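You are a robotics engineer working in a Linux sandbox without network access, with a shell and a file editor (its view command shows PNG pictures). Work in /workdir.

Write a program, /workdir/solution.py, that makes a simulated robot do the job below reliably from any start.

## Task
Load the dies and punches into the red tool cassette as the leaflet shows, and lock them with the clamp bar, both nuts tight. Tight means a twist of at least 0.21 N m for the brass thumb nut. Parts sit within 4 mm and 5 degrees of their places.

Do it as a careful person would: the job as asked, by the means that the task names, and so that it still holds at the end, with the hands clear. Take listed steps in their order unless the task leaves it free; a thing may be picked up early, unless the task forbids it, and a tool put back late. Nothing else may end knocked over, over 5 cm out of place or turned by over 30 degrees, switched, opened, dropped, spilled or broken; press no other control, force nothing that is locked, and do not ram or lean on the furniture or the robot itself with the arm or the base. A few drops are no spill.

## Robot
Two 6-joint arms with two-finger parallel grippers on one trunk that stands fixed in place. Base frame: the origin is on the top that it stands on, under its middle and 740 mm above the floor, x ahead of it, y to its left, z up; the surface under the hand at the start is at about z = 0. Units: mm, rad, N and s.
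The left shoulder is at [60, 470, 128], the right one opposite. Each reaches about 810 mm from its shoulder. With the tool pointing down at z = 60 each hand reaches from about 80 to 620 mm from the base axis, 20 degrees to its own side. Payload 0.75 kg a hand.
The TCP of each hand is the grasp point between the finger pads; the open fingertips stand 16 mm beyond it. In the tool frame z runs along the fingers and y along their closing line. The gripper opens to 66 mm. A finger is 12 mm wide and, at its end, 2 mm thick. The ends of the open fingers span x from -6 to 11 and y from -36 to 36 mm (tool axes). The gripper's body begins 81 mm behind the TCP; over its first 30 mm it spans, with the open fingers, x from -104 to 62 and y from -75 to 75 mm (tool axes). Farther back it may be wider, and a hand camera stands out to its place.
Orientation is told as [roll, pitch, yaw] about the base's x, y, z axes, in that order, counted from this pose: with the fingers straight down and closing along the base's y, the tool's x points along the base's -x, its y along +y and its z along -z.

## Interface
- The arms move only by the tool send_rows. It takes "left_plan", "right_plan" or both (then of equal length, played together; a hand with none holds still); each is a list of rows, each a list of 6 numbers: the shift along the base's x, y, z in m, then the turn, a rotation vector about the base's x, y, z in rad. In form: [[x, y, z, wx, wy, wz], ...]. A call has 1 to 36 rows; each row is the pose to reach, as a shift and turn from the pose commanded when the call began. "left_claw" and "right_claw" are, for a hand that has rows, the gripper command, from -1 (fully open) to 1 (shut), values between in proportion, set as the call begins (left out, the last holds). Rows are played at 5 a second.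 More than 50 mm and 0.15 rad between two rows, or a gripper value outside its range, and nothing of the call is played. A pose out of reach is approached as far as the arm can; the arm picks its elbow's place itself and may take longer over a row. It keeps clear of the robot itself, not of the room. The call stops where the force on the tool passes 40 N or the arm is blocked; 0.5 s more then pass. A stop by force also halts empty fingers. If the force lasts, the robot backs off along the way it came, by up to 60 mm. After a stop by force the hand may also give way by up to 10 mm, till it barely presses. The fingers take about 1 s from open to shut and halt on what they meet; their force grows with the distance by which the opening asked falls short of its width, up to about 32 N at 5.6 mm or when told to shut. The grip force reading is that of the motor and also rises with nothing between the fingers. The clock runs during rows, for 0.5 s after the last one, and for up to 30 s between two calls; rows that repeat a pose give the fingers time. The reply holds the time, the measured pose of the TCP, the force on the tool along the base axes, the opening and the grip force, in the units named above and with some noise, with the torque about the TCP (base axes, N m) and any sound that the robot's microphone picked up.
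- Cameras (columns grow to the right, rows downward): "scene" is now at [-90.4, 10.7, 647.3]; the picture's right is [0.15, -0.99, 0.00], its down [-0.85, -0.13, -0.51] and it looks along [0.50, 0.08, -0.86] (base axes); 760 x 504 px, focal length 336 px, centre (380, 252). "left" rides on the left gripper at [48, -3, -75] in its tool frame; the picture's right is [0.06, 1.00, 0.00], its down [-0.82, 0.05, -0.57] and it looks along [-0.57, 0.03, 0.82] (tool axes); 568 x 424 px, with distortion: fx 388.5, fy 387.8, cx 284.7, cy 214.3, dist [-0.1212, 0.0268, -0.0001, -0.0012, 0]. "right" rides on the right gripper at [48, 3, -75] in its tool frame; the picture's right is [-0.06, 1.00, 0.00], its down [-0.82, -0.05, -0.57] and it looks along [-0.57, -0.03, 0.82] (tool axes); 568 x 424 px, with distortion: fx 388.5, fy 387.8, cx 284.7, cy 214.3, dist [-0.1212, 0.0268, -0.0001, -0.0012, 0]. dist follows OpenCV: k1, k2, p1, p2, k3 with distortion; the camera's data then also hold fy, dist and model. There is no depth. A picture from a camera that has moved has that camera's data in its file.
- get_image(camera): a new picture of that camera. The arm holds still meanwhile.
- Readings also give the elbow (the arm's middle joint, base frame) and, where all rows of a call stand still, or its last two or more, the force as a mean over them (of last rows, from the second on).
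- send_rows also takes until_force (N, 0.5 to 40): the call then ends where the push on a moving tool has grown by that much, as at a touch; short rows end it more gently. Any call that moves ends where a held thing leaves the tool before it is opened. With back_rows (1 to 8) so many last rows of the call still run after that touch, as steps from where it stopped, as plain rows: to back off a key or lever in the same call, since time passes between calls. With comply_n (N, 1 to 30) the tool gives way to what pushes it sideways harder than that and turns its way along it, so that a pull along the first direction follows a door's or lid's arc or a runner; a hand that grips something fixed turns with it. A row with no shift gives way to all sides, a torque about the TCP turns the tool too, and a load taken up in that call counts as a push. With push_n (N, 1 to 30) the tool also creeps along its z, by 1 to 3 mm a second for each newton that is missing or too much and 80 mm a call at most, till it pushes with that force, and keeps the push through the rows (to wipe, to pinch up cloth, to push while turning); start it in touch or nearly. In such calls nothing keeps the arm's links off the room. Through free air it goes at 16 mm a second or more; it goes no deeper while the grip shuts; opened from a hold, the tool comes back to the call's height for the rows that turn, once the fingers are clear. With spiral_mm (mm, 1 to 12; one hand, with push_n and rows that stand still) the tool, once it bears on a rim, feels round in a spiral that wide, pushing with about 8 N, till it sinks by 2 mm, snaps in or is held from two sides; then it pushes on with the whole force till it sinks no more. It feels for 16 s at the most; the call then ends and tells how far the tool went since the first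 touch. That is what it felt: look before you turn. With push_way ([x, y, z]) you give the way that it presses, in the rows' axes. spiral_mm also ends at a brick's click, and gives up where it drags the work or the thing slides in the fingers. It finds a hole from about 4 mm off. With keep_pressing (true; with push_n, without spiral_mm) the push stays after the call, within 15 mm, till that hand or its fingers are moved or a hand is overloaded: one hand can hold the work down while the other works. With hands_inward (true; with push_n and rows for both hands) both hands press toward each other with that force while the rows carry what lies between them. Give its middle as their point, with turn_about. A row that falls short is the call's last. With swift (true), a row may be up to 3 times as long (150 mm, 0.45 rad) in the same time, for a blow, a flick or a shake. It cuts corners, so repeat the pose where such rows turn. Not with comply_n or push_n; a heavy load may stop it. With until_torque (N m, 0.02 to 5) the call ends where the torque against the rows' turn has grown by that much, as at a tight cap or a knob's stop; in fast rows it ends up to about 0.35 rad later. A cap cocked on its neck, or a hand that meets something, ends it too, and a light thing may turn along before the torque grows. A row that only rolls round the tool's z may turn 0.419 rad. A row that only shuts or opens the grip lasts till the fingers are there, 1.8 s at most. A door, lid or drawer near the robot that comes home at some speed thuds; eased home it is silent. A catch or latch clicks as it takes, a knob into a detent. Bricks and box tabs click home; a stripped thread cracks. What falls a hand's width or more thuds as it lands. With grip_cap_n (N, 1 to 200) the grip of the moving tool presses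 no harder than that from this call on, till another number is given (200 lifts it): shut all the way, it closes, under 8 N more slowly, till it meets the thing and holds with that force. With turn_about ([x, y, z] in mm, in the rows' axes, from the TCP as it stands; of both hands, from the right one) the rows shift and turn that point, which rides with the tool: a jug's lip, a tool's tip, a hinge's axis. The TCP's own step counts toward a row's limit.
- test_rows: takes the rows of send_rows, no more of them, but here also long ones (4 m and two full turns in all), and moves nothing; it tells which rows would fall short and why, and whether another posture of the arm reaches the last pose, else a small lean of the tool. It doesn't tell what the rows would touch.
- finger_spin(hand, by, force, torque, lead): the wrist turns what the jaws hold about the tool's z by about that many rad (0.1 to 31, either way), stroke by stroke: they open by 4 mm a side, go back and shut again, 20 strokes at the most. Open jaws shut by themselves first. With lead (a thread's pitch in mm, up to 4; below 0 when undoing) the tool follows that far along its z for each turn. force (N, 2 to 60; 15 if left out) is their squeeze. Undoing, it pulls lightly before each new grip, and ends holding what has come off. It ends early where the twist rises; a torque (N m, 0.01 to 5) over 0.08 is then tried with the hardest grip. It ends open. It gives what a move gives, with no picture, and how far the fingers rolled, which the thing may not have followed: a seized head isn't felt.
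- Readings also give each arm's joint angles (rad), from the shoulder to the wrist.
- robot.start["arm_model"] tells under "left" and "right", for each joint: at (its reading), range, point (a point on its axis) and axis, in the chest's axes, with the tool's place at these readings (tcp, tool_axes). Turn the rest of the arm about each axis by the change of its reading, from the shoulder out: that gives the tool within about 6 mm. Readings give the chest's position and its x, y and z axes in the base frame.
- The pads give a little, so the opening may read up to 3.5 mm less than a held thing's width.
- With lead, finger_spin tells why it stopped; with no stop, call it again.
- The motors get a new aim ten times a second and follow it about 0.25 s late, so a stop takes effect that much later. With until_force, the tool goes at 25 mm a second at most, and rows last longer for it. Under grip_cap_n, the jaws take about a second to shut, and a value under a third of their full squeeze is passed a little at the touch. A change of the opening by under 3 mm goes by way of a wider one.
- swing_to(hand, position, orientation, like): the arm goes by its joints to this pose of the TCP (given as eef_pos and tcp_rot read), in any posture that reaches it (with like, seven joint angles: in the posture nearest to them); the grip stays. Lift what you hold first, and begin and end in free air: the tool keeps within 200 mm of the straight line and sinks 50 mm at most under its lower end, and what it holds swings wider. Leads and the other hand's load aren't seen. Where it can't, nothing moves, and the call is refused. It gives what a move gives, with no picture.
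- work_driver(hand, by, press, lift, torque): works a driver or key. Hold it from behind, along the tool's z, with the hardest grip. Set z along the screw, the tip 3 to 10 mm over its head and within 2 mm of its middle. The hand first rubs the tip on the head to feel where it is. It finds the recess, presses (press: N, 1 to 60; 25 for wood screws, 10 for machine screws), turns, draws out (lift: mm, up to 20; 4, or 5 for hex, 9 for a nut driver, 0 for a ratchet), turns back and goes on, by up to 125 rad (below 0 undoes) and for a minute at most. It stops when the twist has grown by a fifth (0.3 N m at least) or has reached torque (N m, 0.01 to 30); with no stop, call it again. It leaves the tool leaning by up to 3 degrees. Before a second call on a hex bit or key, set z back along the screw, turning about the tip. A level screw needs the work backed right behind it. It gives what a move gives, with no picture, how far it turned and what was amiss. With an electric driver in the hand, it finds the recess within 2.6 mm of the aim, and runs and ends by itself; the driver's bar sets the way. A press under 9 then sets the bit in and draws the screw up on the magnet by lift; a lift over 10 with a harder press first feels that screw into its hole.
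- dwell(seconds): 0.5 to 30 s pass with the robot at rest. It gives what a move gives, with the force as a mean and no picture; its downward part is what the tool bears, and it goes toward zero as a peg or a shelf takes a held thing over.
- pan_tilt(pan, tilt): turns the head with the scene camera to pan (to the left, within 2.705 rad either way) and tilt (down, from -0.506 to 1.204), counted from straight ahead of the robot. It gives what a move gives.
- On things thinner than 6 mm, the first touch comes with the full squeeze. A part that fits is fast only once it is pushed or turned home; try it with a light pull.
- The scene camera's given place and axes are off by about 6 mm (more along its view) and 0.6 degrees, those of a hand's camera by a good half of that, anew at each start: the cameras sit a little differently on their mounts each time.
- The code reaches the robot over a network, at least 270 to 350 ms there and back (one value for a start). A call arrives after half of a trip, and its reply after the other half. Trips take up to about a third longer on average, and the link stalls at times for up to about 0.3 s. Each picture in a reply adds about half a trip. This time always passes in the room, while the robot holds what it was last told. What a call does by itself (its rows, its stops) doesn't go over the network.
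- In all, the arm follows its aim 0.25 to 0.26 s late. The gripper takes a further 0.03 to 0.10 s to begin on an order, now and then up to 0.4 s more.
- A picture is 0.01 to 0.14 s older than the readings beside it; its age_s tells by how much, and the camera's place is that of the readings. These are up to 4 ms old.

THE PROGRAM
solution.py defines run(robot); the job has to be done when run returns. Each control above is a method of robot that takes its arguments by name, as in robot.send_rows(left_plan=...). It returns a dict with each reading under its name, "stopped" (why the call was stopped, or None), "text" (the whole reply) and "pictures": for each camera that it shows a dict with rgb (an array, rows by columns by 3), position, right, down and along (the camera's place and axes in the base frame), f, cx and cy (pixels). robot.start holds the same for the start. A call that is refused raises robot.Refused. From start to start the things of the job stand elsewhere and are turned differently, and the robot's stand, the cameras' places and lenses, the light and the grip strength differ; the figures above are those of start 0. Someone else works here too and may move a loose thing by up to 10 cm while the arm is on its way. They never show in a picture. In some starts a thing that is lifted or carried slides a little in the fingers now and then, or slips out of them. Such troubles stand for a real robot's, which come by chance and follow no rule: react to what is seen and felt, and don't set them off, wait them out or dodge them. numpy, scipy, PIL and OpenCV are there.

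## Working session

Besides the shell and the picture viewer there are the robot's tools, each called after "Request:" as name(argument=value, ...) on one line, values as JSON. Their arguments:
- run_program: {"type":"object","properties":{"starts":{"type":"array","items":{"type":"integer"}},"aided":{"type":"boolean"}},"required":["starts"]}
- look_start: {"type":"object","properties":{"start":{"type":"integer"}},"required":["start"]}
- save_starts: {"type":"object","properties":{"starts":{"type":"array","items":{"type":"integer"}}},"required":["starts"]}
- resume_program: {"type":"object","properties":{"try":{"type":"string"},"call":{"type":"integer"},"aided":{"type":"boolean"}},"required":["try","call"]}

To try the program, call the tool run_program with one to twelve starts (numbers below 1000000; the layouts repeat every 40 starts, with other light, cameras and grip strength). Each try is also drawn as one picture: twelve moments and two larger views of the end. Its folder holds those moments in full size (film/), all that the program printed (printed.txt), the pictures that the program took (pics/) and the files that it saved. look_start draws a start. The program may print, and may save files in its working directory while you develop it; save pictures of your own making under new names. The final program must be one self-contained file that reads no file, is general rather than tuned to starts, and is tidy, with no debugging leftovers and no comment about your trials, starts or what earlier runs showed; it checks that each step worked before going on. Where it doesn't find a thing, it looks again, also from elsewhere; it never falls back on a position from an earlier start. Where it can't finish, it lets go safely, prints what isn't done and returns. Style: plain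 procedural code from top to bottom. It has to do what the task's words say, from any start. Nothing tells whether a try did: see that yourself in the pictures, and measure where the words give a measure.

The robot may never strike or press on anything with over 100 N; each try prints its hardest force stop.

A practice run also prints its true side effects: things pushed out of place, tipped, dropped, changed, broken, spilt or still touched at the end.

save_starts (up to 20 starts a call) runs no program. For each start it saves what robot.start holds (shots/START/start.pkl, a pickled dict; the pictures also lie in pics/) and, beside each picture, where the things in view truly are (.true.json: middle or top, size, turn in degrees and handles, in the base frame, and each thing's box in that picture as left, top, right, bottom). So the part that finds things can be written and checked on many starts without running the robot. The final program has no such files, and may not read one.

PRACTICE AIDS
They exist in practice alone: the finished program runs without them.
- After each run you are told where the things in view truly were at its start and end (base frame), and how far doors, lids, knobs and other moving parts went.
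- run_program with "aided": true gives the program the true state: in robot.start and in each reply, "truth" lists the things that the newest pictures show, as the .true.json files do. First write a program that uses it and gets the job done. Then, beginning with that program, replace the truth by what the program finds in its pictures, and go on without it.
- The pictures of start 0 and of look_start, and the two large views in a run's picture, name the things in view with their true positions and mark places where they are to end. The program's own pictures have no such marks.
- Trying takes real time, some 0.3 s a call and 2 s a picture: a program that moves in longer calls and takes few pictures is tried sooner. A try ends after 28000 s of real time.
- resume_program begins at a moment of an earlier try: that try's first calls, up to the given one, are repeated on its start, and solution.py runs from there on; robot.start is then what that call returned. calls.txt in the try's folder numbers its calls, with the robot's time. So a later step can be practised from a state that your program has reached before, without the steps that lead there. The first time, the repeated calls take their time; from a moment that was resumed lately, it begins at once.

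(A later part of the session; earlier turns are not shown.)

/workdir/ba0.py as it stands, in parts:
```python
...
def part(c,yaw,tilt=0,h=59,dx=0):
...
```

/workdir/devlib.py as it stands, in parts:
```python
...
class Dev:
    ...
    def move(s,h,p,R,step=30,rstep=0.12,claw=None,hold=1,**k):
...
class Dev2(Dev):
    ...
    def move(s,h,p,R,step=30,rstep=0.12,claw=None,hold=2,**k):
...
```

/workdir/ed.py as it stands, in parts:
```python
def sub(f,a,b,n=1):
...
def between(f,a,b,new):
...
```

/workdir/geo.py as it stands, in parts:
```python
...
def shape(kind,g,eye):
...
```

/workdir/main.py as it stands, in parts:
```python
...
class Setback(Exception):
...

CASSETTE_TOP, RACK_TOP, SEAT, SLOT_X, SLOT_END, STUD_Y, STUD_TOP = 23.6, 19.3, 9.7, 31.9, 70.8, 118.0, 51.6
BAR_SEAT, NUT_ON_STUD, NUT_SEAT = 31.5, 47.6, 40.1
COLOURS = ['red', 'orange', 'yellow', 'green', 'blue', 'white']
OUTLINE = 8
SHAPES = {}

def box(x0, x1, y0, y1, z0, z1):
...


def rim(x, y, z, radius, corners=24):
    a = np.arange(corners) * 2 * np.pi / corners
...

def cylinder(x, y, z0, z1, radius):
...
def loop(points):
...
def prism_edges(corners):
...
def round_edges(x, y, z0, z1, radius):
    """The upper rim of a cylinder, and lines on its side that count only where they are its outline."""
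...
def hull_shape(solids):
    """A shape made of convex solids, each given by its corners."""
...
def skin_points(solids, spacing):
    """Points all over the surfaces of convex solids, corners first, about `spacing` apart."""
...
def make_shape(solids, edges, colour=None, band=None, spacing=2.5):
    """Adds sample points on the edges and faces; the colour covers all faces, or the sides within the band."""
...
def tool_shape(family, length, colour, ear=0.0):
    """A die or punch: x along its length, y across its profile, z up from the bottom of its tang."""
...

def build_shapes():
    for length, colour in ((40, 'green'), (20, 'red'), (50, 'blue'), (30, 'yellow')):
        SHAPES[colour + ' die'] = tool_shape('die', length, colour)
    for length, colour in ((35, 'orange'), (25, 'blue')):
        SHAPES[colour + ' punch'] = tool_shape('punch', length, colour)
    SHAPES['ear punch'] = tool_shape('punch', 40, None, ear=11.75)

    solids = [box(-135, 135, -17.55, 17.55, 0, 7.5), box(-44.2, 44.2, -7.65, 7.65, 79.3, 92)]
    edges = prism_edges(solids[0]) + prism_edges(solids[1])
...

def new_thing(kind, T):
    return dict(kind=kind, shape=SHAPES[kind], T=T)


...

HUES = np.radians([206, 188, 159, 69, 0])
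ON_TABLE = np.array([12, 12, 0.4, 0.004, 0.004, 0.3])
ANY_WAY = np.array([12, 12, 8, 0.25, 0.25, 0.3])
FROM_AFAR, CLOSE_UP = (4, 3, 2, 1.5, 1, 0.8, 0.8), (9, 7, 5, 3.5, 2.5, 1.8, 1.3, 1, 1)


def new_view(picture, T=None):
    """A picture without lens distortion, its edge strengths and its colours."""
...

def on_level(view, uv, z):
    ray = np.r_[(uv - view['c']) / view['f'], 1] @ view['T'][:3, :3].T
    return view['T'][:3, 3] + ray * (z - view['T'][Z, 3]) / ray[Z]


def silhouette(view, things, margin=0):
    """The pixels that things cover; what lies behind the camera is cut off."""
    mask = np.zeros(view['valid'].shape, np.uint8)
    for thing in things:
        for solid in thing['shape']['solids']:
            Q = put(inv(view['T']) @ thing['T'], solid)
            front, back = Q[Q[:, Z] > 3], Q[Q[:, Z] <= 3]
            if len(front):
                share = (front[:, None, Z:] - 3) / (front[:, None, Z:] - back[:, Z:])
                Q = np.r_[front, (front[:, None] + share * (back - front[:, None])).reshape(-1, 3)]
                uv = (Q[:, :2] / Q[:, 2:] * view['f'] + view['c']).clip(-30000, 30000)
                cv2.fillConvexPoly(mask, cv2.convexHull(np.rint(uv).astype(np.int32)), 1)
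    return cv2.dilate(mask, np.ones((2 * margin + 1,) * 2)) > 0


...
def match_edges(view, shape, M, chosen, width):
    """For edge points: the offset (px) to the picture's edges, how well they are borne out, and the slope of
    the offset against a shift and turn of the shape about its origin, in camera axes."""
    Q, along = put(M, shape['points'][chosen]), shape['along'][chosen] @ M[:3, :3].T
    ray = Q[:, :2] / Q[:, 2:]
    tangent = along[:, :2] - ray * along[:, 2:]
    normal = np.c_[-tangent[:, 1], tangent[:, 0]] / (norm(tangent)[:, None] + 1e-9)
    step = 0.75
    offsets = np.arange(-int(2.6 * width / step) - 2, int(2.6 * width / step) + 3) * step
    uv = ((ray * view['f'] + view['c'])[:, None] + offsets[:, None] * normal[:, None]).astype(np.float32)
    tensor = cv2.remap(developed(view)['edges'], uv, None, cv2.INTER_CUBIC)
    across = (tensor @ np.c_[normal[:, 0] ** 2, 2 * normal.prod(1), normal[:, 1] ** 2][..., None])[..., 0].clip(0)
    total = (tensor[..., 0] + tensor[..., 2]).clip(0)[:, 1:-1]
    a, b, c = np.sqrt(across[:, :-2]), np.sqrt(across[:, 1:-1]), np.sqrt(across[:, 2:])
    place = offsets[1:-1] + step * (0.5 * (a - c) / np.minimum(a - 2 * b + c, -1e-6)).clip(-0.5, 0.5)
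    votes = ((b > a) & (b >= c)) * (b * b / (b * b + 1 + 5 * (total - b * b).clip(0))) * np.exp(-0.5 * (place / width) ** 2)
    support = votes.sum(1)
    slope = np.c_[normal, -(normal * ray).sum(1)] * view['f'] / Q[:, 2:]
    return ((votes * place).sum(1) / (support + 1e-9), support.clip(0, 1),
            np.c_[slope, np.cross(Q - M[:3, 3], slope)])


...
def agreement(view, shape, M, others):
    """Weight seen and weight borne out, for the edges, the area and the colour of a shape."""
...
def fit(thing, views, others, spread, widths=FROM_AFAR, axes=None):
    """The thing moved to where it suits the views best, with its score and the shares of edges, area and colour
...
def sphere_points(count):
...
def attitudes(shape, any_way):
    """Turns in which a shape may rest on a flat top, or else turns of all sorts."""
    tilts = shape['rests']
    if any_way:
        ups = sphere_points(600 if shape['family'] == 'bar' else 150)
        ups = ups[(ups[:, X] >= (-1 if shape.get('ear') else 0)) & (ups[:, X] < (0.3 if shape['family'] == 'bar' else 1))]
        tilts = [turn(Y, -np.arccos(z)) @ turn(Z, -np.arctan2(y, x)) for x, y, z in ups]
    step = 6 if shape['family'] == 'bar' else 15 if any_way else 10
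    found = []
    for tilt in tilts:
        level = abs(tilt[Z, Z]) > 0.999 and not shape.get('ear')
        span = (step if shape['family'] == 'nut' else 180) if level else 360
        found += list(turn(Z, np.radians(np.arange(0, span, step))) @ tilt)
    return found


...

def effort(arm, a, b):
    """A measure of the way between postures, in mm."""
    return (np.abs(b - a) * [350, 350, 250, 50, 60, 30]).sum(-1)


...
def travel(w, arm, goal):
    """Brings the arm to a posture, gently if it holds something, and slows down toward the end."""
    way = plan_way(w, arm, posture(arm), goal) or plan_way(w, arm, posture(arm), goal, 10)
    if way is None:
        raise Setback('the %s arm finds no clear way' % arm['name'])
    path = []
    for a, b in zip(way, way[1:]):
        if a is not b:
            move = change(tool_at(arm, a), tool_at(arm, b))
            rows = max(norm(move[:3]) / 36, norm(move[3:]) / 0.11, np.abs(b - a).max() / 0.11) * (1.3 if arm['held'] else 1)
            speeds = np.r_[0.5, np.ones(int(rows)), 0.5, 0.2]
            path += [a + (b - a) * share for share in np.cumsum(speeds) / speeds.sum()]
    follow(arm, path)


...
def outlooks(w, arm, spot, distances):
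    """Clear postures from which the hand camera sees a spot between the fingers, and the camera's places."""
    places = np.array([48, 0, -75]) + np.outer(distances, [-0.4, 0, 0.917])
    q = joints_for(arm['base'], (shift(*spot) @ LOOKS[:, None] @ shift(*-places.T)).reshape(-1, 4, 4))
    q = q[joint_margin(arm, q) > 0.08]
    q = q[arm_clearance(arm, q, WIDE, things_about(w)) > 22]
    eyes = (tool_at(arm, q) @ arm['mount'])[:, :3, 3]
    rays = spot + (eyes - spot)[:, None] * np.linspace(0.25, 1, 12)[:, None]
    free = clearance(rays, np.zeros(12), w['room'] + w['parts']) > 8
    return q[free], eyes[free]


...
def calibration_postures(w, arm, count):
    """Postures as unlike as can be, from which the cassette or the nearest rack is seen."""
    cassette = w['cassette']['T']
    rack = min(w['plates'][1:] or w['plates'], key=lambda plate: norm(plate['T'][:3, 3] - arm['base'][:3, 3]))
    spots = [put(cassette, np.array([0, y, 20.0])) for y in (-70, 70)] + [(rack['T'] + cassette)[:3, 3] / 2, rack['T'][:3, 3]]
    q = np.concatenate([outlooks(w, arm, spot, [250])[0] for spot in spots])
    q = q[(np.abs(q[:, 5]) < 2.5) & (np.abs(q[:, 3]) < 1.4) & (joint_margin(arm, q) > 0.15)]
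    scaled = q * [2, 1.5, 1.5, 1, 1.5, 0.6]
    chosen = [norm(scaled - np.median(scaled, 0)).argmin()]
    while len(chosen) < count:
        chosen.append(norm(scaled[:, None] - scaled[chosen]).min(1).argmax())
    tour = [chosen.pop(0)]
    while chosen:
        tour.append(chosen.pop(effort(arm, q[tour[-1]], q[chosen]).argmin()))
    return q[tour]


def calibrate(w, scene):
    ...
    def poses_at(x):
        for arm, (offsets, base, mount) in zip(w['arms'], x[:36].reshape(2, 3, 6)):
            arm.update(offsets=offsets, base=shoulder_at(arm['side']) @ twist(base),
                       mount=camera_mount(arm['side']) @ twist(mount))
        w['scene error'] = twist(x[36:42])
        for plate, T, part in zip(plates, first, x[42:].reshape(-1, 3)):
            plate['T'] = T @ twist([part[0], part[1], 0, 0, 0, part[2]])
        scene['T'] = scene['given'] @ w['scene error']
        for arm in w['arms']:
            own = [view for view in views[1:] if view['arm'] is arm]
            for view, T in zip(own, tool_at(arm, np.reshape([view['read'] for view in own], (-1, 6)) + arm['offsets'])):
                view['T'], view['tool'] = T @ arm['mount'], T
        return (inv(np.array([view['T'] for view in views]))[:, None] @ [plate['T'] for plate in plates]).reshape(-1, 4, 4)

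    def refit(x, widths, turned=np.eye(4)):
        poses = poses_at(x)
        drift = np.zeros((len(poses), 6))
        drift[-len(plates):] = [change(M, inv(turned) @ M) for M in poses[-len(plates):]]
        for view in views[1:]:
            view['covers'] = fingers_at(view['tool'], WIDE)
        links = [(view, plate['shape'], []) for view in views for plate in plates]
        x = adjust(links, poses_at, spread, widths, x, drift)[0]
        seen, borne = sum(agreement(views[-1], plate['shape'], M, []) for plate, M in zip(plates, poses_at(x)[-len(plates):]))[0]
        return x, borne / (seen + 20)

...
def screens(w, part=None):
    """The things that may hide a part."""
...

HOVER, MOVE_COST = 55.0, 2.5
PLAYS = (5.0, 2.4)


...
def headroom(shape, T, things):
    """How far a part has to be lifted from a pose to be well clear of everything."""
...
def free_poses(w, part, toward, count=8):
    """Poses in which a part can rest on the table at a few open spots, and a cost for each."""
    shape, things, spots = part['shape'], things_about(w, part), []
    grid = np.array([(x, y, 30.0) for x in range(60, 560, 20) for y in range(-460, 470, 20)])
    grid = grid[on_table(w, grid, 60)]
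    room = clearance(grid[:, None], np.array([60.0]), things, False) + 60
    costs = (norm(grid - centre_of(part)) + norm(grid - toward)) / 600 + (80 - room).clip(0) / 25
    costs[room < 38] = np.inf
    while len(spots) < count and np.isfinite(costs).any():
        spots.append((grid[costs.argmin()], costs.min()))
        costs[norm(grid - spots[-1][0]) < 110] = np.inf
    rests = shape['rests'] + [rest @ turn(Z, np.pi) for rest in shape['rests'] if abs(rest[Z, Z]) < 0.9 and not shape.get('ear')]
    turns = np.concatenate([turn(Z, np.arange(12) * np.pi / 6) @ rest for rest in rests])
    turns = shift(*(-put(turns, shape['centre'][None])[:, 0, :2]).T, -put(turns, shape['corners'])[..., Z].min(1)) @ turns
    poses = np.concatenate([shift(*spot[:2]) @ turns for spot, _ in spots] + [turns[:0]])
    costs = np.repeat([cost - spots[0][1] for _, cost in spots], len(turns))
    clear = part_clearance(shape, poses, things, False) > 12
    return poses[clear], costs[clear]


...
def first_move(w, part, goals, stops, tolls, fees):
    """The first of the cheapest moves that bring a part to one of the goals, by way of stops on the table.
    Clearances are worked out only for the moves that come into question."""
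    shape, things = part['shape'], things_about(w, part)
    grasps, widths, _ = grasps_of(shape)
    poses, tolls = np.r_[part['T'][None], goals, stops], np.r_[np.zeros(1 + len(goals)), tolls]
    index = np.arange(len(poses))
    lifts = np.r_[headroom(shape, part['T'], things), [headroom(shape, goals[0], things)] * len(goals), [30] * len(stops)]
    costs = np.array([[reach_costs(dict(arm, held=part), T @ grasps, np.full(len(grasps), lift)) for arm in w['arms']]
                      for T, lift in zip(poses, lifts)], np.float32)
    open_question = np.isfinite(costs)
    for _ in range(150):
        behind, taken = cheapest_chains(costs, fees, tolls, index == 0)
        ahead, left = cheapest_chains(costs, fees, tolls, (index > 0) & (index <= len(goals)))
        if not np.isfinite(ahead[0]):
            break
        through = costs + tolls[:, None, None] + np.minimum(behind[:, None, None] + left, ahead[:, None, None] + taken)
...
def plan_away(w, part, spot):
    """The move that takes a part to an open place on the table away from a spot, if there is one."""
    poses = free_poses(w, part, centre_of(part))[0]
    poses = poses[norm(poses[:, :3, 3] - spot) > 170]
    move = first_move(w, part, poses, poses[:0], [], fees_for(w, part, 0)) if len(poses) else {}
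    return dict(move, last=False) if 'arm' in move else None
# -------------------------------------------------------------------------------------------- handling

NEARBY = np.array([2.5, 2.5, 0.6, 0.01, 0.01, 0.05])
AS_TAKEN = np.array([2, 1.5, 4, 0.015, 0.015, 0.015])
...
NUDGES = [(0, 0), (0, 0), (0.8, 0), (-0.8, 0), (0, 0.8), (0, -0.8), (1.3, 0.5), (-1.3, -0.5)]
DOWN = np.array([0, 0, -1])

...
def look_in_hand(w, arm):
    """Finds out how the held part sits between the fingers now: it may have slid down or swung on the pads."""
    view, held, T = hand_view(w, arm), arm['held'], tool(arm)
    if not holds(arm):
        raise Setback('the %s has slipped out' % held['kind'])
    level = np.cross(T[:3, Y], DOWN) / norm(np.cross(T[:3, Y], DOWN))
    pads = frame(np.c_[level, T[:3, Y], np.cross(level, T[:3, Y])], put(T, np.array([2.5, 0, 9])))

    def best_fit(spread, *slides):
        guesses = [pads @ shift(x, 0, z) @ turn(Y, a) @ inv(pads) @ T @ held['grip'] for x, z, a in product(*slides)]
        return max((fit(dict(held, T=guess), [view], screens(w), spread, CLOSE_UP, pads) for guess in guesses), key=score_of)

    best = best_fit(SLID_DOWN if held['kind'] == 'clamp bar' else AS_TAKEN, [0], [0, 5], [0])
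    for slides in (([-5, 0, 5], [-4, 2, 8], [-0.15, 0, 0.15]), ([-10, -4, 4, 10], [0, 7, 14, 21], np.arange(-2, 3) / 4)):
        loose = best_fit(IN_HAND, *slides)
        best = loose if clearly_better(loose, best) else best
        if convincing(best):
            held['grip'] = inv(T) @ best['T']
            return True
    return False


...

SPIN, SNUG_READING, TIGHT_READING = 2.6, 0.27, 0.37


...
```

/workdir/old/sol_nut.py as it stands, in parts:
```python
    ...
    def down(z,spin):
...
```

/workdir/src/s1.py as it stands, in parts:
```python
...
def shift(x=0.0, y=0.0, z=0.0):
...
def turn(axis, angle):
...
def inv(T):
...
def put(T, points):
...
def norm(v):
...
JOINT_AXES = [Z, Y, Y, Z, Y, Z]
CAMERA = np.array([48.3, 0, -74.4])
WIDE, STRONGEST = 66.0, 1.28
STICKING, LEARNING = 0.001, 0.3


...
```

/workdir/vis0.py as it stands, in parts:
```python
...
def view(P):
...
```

```bash
cd /workdir; cp main.py old/pre_tidy.py; python - <<'E'
from ed import *
# s1
sub('src/s1.py',"""CAMERA = np.array([48.3, 0, -74.4])
WIDE, STRONGEST = 66.0, 1.28
STICKING, LEARNING = 0.001, 0.3
""","""CAMERA = np.array([48.3, 0, -74.4])     # the hand camera in the tool frame
WIDE = 66.0                             # the widest opening
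STRONGEST = 1.28                        # the greatest moment that the shoulder lifts, kg m
STICKING = 0.001                        # a joint with less than this to go is left where it sticks
LEARNING = 0.3                          # the share of a leftover error that corrects the next commands
""")
# s2
sub('src/s2.py',"""CASSETTE_TOP, RACK_TOP, SEAT, SLOT_X, SLOT_END, STUD_Y, STUD_TOP = 23.6, 19.3, 9.7, 31.9, 70.8, 118.0, 51.6
BAR_SEAT, NUT_ON_STUD, NUT_SEAT = 31.5, 47.6, 40.1
COLOURS = ['red', 'orange', 'yellow', 'green', 'blue', 'white']
OUTLINE = 8
""","""CASSETTE_TOP, RACK_TOP, STUD_TOP = 23.6, 19.3, 51.6
SLOT_X, SLOT_END, STUD_Y = 31.9, 70.8, 118.0                        # from the middle of the cassette
SEAT, BAR_SEAT, NUT_ON_STUD, NUT_SEAT = 9.7, 31.5, 47.6, 40.1       # heights of the parts' undersides
COLOURS = ['red', 'orange', 'yellow', 'green', 'blue', 'white']
OUTLINE = 8                 # clue maps: eight directions of edges, then this one for area, then the colours
""")
between('src/s2.py',"def build_shapes():","def new_thing","""def bar_shape():
    solids = [box(-135, 135, -17.55, 17.55, 0, 7.5), box(-44.2, 44.2, -7.65, 7.65, 79.3, 92)]
    edges = prism_edges(solids[0]) + prism_edges(solids[1])
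    for side in (-1, 1):
        solids.append(cylinder(34 * side, 0, 7.5, 79.3, 4.9))
        edges += loop(rim(STUD_Y * side, 0, 7.5, 4.7, 12)) + round_edges(34 * side, 0, 7.5, 79.3, 4.9)[24:]
    return dict(make_shape(solids, edges, 'yellow', spacing=4), family='bar', mass=0.35,
                weight_at=np.array([0, 0, 20.0]), rests=[np.eye(4), turn(X, np.radians(96))])


def nut_shape():
    edges = (round_edges(0, 0, 5.75, 16.7, 14.85) + round_edges(0, 0, 0, 5.75, 8.9) + loop(rim(0, 0, 5.75, 14.85))
             + loop(rim(0, 0, 0, 8.9)) + loop(rim(0, 0, 16.7, 5.05, 12)))
    solids = [cylinder(0, 0, 5.75, 16.7, 14.85), cylinder(0, 0, 0, 5.75, 8.9)]
    return dict(make_shape(solids, edges, 'yellow'), family='nut', mass=0.06,
                weight_at=np.array([0, 0, 10.0]), rests=[np.eye(4), turn(X, np.pi), turn(Y, np.pi / 2)])


def cassette_shape():
    top = CASSETTE_TOP
    solids = [box(-40, 40, -SLOT_END, SLOT_END, 0, SEAT), box(6.9 - SLOT_X, SLOT_X - 6.9, -SLOT_END, SLOT_END, 0, top)]
    edges = prism_edges(box(-61.7, 61.7, -141.75, 141.75, 0, top)) + loop(box(-59.15, -54, -119.8, 119.8, top, top)[:4])
    for side in (-1, 1):
        y = STUD_Y * side
        solids += [box(SLOT_X + 6.9, 61.7, -SLOT_END, SLOT_END, 0, top) * [side, 1, 1],
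                   box(-61.7, 61.7, SLOT_END, 141.75, 0, top) * [1, side, 1],
                   cylinder(0, y, top, BAR_SEAT, 11.9), cylinder(0, y, top, STUD_TOP, 4)]
        edges += loop(box(SLOT_X * side - 6.9, SLOT_X * side + 6.9, -SLOT_END, SLOT_END, top, top)[:4])
        edges += round_edges(0, y, top, BAR_SEAT, 11.9) + round_edges(0, y, BAR_SEAT, STUD_TOP, 4)
    return dict(make_shape(solids, edges, 'red', spacing=5), top=top)


def rack_shape():
    solids = [box(-71.85, 71.85, -87.85, 87.85, 0, RACK_TOP)]
    edges = prism_edges(solids[0])
    for x, y in product((-45, 45), repeat=2):
        edges += loop(box(x - 7.6, x + 7.6, y - 28, y + 28, RACK_TOP, RACK_TOP)[:4])
    return dict(make_shape(solids, edges, 'white', spacing=5), top=RACK_TOP)


def build_robot_shapes():
    \"\"\"The robot's own parts: hulls for what they hide or block, points on their skins for clearances.\"\"\"
    finger = np.array([(-4, -1, 17.5), (9, -1, 17.5), (-4, 3, 17.5), (9.5, 3, 17.5), (-33, 5, -58), (-33, 28, -58),
                       (19, 17, -15), (19, 2, -15), (31, 26, -38), (31, 4, -38), (31, 6, -58), (31, 28, -58)])
    for side in (-1, 1):
        SHAPES['finger cover', side] = hull_shape([finger * [1, side, 1]])
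    tip = np.r_[box(-2.5, 7.8, 0, 2, 16.2, 16.2)[:4], box(-14, 14.2, 3, 15, -15, -15)[:4],
                box(-20, 17, 4.5, 20, -28, -28)[:4]]
    SHAPES['finger skin'] = np.r_[skin_points([tip], 4.5), skin_points([box(-28, 32, 5, 25, -72, -28)], 10)]
    SHAPES['hand'] = hull_shape([box(-22, 22, -75, 75, -100, -72), box(22, 62, -12, 12, -100, -70),
                                 box(-120, -22, -37, 37, -145, -94), box(-45, 45, -45, 45, -230, -81)])
    SHAPES['hand skin'] = skin_points(SHAPES['hand']['solids'], 20)
    SHAPES['upper arm'] = hull_shape([box(-28, 28, -55, 55, -30, 60), box(-22, 22, -35, 35, 0, 325),
                                      box(0, 85, -55, 55, 270, 330)])
    SHAPES['forearm'] = hull_shape([box(-35, 35, -50, 50, -30, 330)])
    SHAPES['pole'] = hull_shape([np.r_[rim(0, 0, 0, 56, 12), rim(0, 0, 55, 48, 12)], cylinder(0, 0, 0, 105, 38),
                                 np.r_[rim(0, 0, 80, 23, 12), rim(-130, 0, 600, 23, 12)]])
    SHAPES['arm base'] = hull_shape([cylinder(0, 0, 0, 7, 118), cylinder(0, 0, 0, 95, 74), cylinder(0, 0, 0, 155, 60),
                                     box(-195, 0, -55, 55, 0, 70)])


def build_shapes():
    for length, colour in ((40, 'green'), (20, 'red'), (50, 'blue'), (30, 'yellow')):
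        SHAPES[colour + ' die'] = tool_shape('die', length, colour)
    for length, colour in ((35, 'orange'), (25, 'blue')):
        SHAPES[colour + ' punch'] = tool_shape('punch', length, colour)
    SHAPES['ear punch'] = tool_shape('punch', 40, None, ear=11.75)
    SHAPES['clamp bar'], SHAPES['nut'] = bar_shape(), nut_shape()
    SHAPES['cassette'], SHAPES['rack'] = cassette_shape(), rack_shape()
    SHAPES['unknown'] = hull_shape([cylinder(0, 0, 0, 100, 45)])
    SHAPES['unseen'] = hull_shape([box(-300, 900, -800, 800, 0, 100)])
    build_robot_shapes()


""")
# s3
between('src/s3.py',"def on_level","def silhouette","")
sub('src/s3.py',"""    votes = ((b > a) & (b >= c)) * (b * b / (b * b + 1 + 5 * (total - b * b).clip(0))) * np.exp(-0.5 * (place / width) ** 2)
""","""    strength = b * b / (b * b + 1 + 5 * (total - b * b).clip(0))
    votes = ((b > a) & (b >= c)) * strength * np.exp(-0.5 * (place / width) ** 2)
""")
between('src/s3.py',"    tilts = shape['rests']\n","    found = []\n    for tilt","""    tilts, long = shape['rests'], shape['family'] == 'bar'
    if any_way:
        ups = sphere_points(600 if long else 150)
        ups = ups[(ups[:, X] >= (-1 if shape.get('ear') else 0)) & (ups[:, X] < (0.3 if long else 1))]
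        tilts = [turn(Y, -np.arccos(z)) @ turn(Z, -np.arctan2(y, x)) for x, y, z in ups]
    step = 6 if long else 15 if any_way else 10
""")
sub('src/s3.py',"""HUES = np.radians([206, 188, 159, 69, 0])
ON_TABLE = np.array([12, 12, 0.4, 0.004, 0.004, 0.3])
ANY_WAY = np.array([12, 12, 8, 0.25, 0.25, 0.3])
FROM_AFAR""","""HUES = np.radians([206, 188, 159, 69, 0])
# How far a fit may shift a thing along x, y, z and turn it about them.
NEARBY = np.array([2.5, 2.5, 0.6, 0.01, 0.01, 0.05])
ON_TABLE = np.array([12, 12, 0.4, 0.004, 0.004, 0.3])
ANY_WAY = np.array([12, 12, 8, 0.25, 0.25, 0.3])
# How far (px) a fit looks for edges, round by round.
FROM_AFAR""")
# s4
sub('src/s4.py',"def effort(arm, a, b):","def effort(a, b):")
for f in ('s4','s5'): sub('src/%s.py'%f,"effort(arm, ","effort(",0)
sub('src/s4.py',"""            rows = max(norm(move[:3]) / 36, norm(move[3:]) / 0.11, np.abs(b - a).max() / 0.11) * (1.3 if arm['held'] else 1)
            speeds = np.r_[0.5, np.ones(int(rows)), 0.5, 0.2]
""","""            rows = max(norm(move[:3]) / 36, norm(move[3:]) / 0.11, np.abs(b - a).max() / 0.11)
            speeds = np.r_[0.5, np.ones(int(rows * (1.3 if arm['held'] else 1))), 0.5, 0.2]
""")
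# s5
sub('src/s5.py',"""    spots = [put(cassette, np.array([0, y, 20.0])) for y in (-70, 70)] + [(rack['T'] + cassette)[:3, 3] / 2, rack['T'][:3, 3]]
""","""    spots = [put(cassette, np.array([0, y, 20.0])) for y in (-70, 70)]
    spots += [(rack['T'] + cassette)[:3, 3] / 2, rack['T'][:3, 3]]
""")
sub('src/s5.py',"""        return (inv(np.array([view['T'] for view in views]))[:, None] @ [plate['T'] for plate in plates]).reshape(-1, 4, 4)
""","""        cameras = inv(np.array([view['T'] for view in views]))
        return (cameras[:, None] @ [plate['T'] for plate in plates]).reshape(-1, 4, 4)
""")
sub('src/s5.py',"""        seen, borne = sum(agreement(views[-1], plate['shape'], M, []) for plate, M in zip(plates, poses_at(x)[-len(plates):]))[0]
""","""        newest = zip(plates, poses_at(x)[-len(plates):])
        seen, borne = sum(agreement(views[-1], plate['shape'], M, []) for plate, M in newest)[0]
""")
sub('src/s5.py',"places = np.array([48, 0, -75]) + np.outer","places = CAMERA + np.outer")
# s7
sub('src/s7.py',"""HOVER, MOVE_COST = 55.0, 2.5
PLAYS = (5.0, 2.4)
""","""HOVER = 55.0            # the straight way in to a grasp
PLAYS = (5.0, 2.4)      # the gap on each side of a part between the open fingers: roomy, or tight if need be
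MOVE_COST = 2.5
""")
sub('src/s7.py',"""    rests = shape['rests'] + [rest @ turn(Z, np.pi) for rest in shape['rests'] if abs(rest[Z, Z]) < 0.9 and not shape.get('ear')]
    turns = np.concatenate([turn(Z, np.arange(12) * np.pi / 6) @ rest for rest in rests])
    turns = shift(*(-put(turns, shape['centre'][None])[:, 0, :2]).T, -put(turns, shape['corners'])[..., Z].min(1)) @ turns
""","""    mirrored = [rest @ turn(Z, np.pi) for rest in shape['rests'] if abs(rest[Z, Z]) < 0.9 and not shape.get('ear')]
    turns = np.concatenate([turn(Z, np.arange(12) * np.pi / 6) @ rest for rest in shape['rests'] + mirrored])
    x, y, _ = put(turns, shape['centre'][None])[:, 0].T
    turns = shift(-x, -y, -put(turns, shape['corners'])[..., Z].min(1)) @ turns
""")
sub('src/s7.py',"""    lifts = np.r_[headroom(shape, part['T'], things), [headroom(shape, goals[0], things)] * len(goals), [30] * len(stops)]
""","""    lifts = np.repeat([headroom(shape, part['T'], things), headroom(shape, goals[0], things), 30],
                      [1, len(goals), len(stops)])
""")
sub('src/s7.py',"    return dict(move, last=False) if 'arm' in move else None\n","    return dict(move, last=False) if 'arm' in move else None\n\n\n")
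# s8
between('src/s8.py',"NEARBY = ","DOWN = np.array([0, 0, -1])","""# How far a fit may shift and turn a held part: y is the line of the pads, z points down.
AS_TAKEN = np.array([2, 1.5, 4, 0.015, 0.015, 0.015])
SLID_DOWN = np.array([0.25, 1.5, 4, 0.015, 0.12, 0.015])
IN_HAND = np.array([4, 1.5, 4, 0.015, 0.12, 0.015])
NUDGES = [(0, 0), (0, 0), (0.8, 0), (-0.8, 0), (0, 0.8), (0, -0.8), (1.3, 0.5), (-1.3, -0.5)]
""")
between('src/s8.py',"    def best_fit(spread","        loose = best_fit","""    def best_fit(spread, *slides):
        guesses = [pads @ shift(x, 0, z) @ turn(Y, a) @ inv(pads) @ T @ held['grip'] for x, z, a in product(*slides)]
        fits = [fit(dict(held, T=guess), [view], screens(w), spread, CLOSE_UP, pads) for guess in guesses]
        return max(fits, key=score_of)

    best = best_fit(SLID_DOWN if held['kind'] == 'clamp bar' else AS_TAKEN, [0], [0, 5], [0])
    for slides in (([-5, 0, 5], [-4, 2, 8], [-0.15, 0, 0.15]),
                   ([-10, -4, 4, 10], [0, 7, 14, 21], [-0.5, -0.25, 0, 0.25, 0.5])):
""")
sub('src/s8.py',"""SPIN, SNUG_READING, TIGHT_READING = 2.6, 0.27, 0.37
""","""SPIN = 2.6                                      # a long stroke turns the wrist from -SPIN to SPIN
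SNUG_READING, TIGHT_READING = 0.27, 0.37        # N m; well over the 0.21 asked for, as the wrist's friction shows too
""")
E
./build.sh; awk 'length>120 {print FILENAME":"FNR": "length": "$0}' src/s*.py; grep -n -B3 "^# ---" main.py | head -60; python - <<'E'
import sys,numpy as np
sys.path.insert(0,'old'); import pre_tidy as A, main as B
A.build_shapes(); B.build_shapes()
def same(a,b):
    if isinstance(a,dict): return a.keys()==b.keys() and all(same(a[k],b[k]) for k in a)
    if isinstance(a,list): return len(a)==len(b) and all(same(x,y) for x,y in zip(a,b))
    return np.array_equal(a,b)
print(same(A.SHAPES,B.SHAPES))
E
```

```text
20-    """A step did not go as planned."""
21-
22-
23:# ---------------------------------------------------------------------------------------------- frames
--
74-    return turn(Z, yaw) @ turn(Y, np.pi - pitch)
75-
76-
77:# ------------------------------------------------------------------------------------------------ arms
--
292-    arm['extra'] = np.zeros(6)
293-
294-
295:# ---------------------------------------------------------------------------------------------- shapes
--
509-    return put(thing['T'], thing['shape']['centre'])
510-
511-
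512:# ---------------------------------------------------------------------------------------------- vision
--
831-    return norm(put(a['T'] @ twins(a['shape']), corners) - put(b['T'], corners)).max(1).min()
832-
833-
834:# ------------------------------------------------------------------------------------- keeping clear
--
983-    w['at work'] = arm
984-
985-
986:# --------------------------------------------------------------------------------------------- looking
--
1230-    return []
1231-
1232-
1233:# ----------------------------------------------------------------------------------- finding the parts
--
1406-            forget(w, part)
1407-
1408-
1409:# -------------------------------------------------------------------------------------------- planning
--
1598-    return dict(move, last=False) if 'arm' in move else None
1599-
1600-
1601:# -------------------------------------------------------------------------------------------- handling
--
1759-        put_aside(w, arm)
1760-
1761-
1762:# ------------------------------------------------------------------------------------------------ nuts
--
1842-    raise Setback('the nut does not come tight')
1843-
1844-
1845:# --------------------------------------------------------------------------------------------- the job
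True
```

```bash
cd /workdir; export OMP_NUM_THREADS=1 OPENBLAS_NUM_THREADS=1; python tplan.py 0 5 7 > /tmp/p2.txt; cut -d' ' -f1,3- /tmp/p2.txt > /tmp/a; grep -E '^(0|5|7) ' /tmp/p1.txt | cut -d' ' -f1,3- | diff - /tmp/a && echo same; cp main.py solution.py
```

```text
same
```

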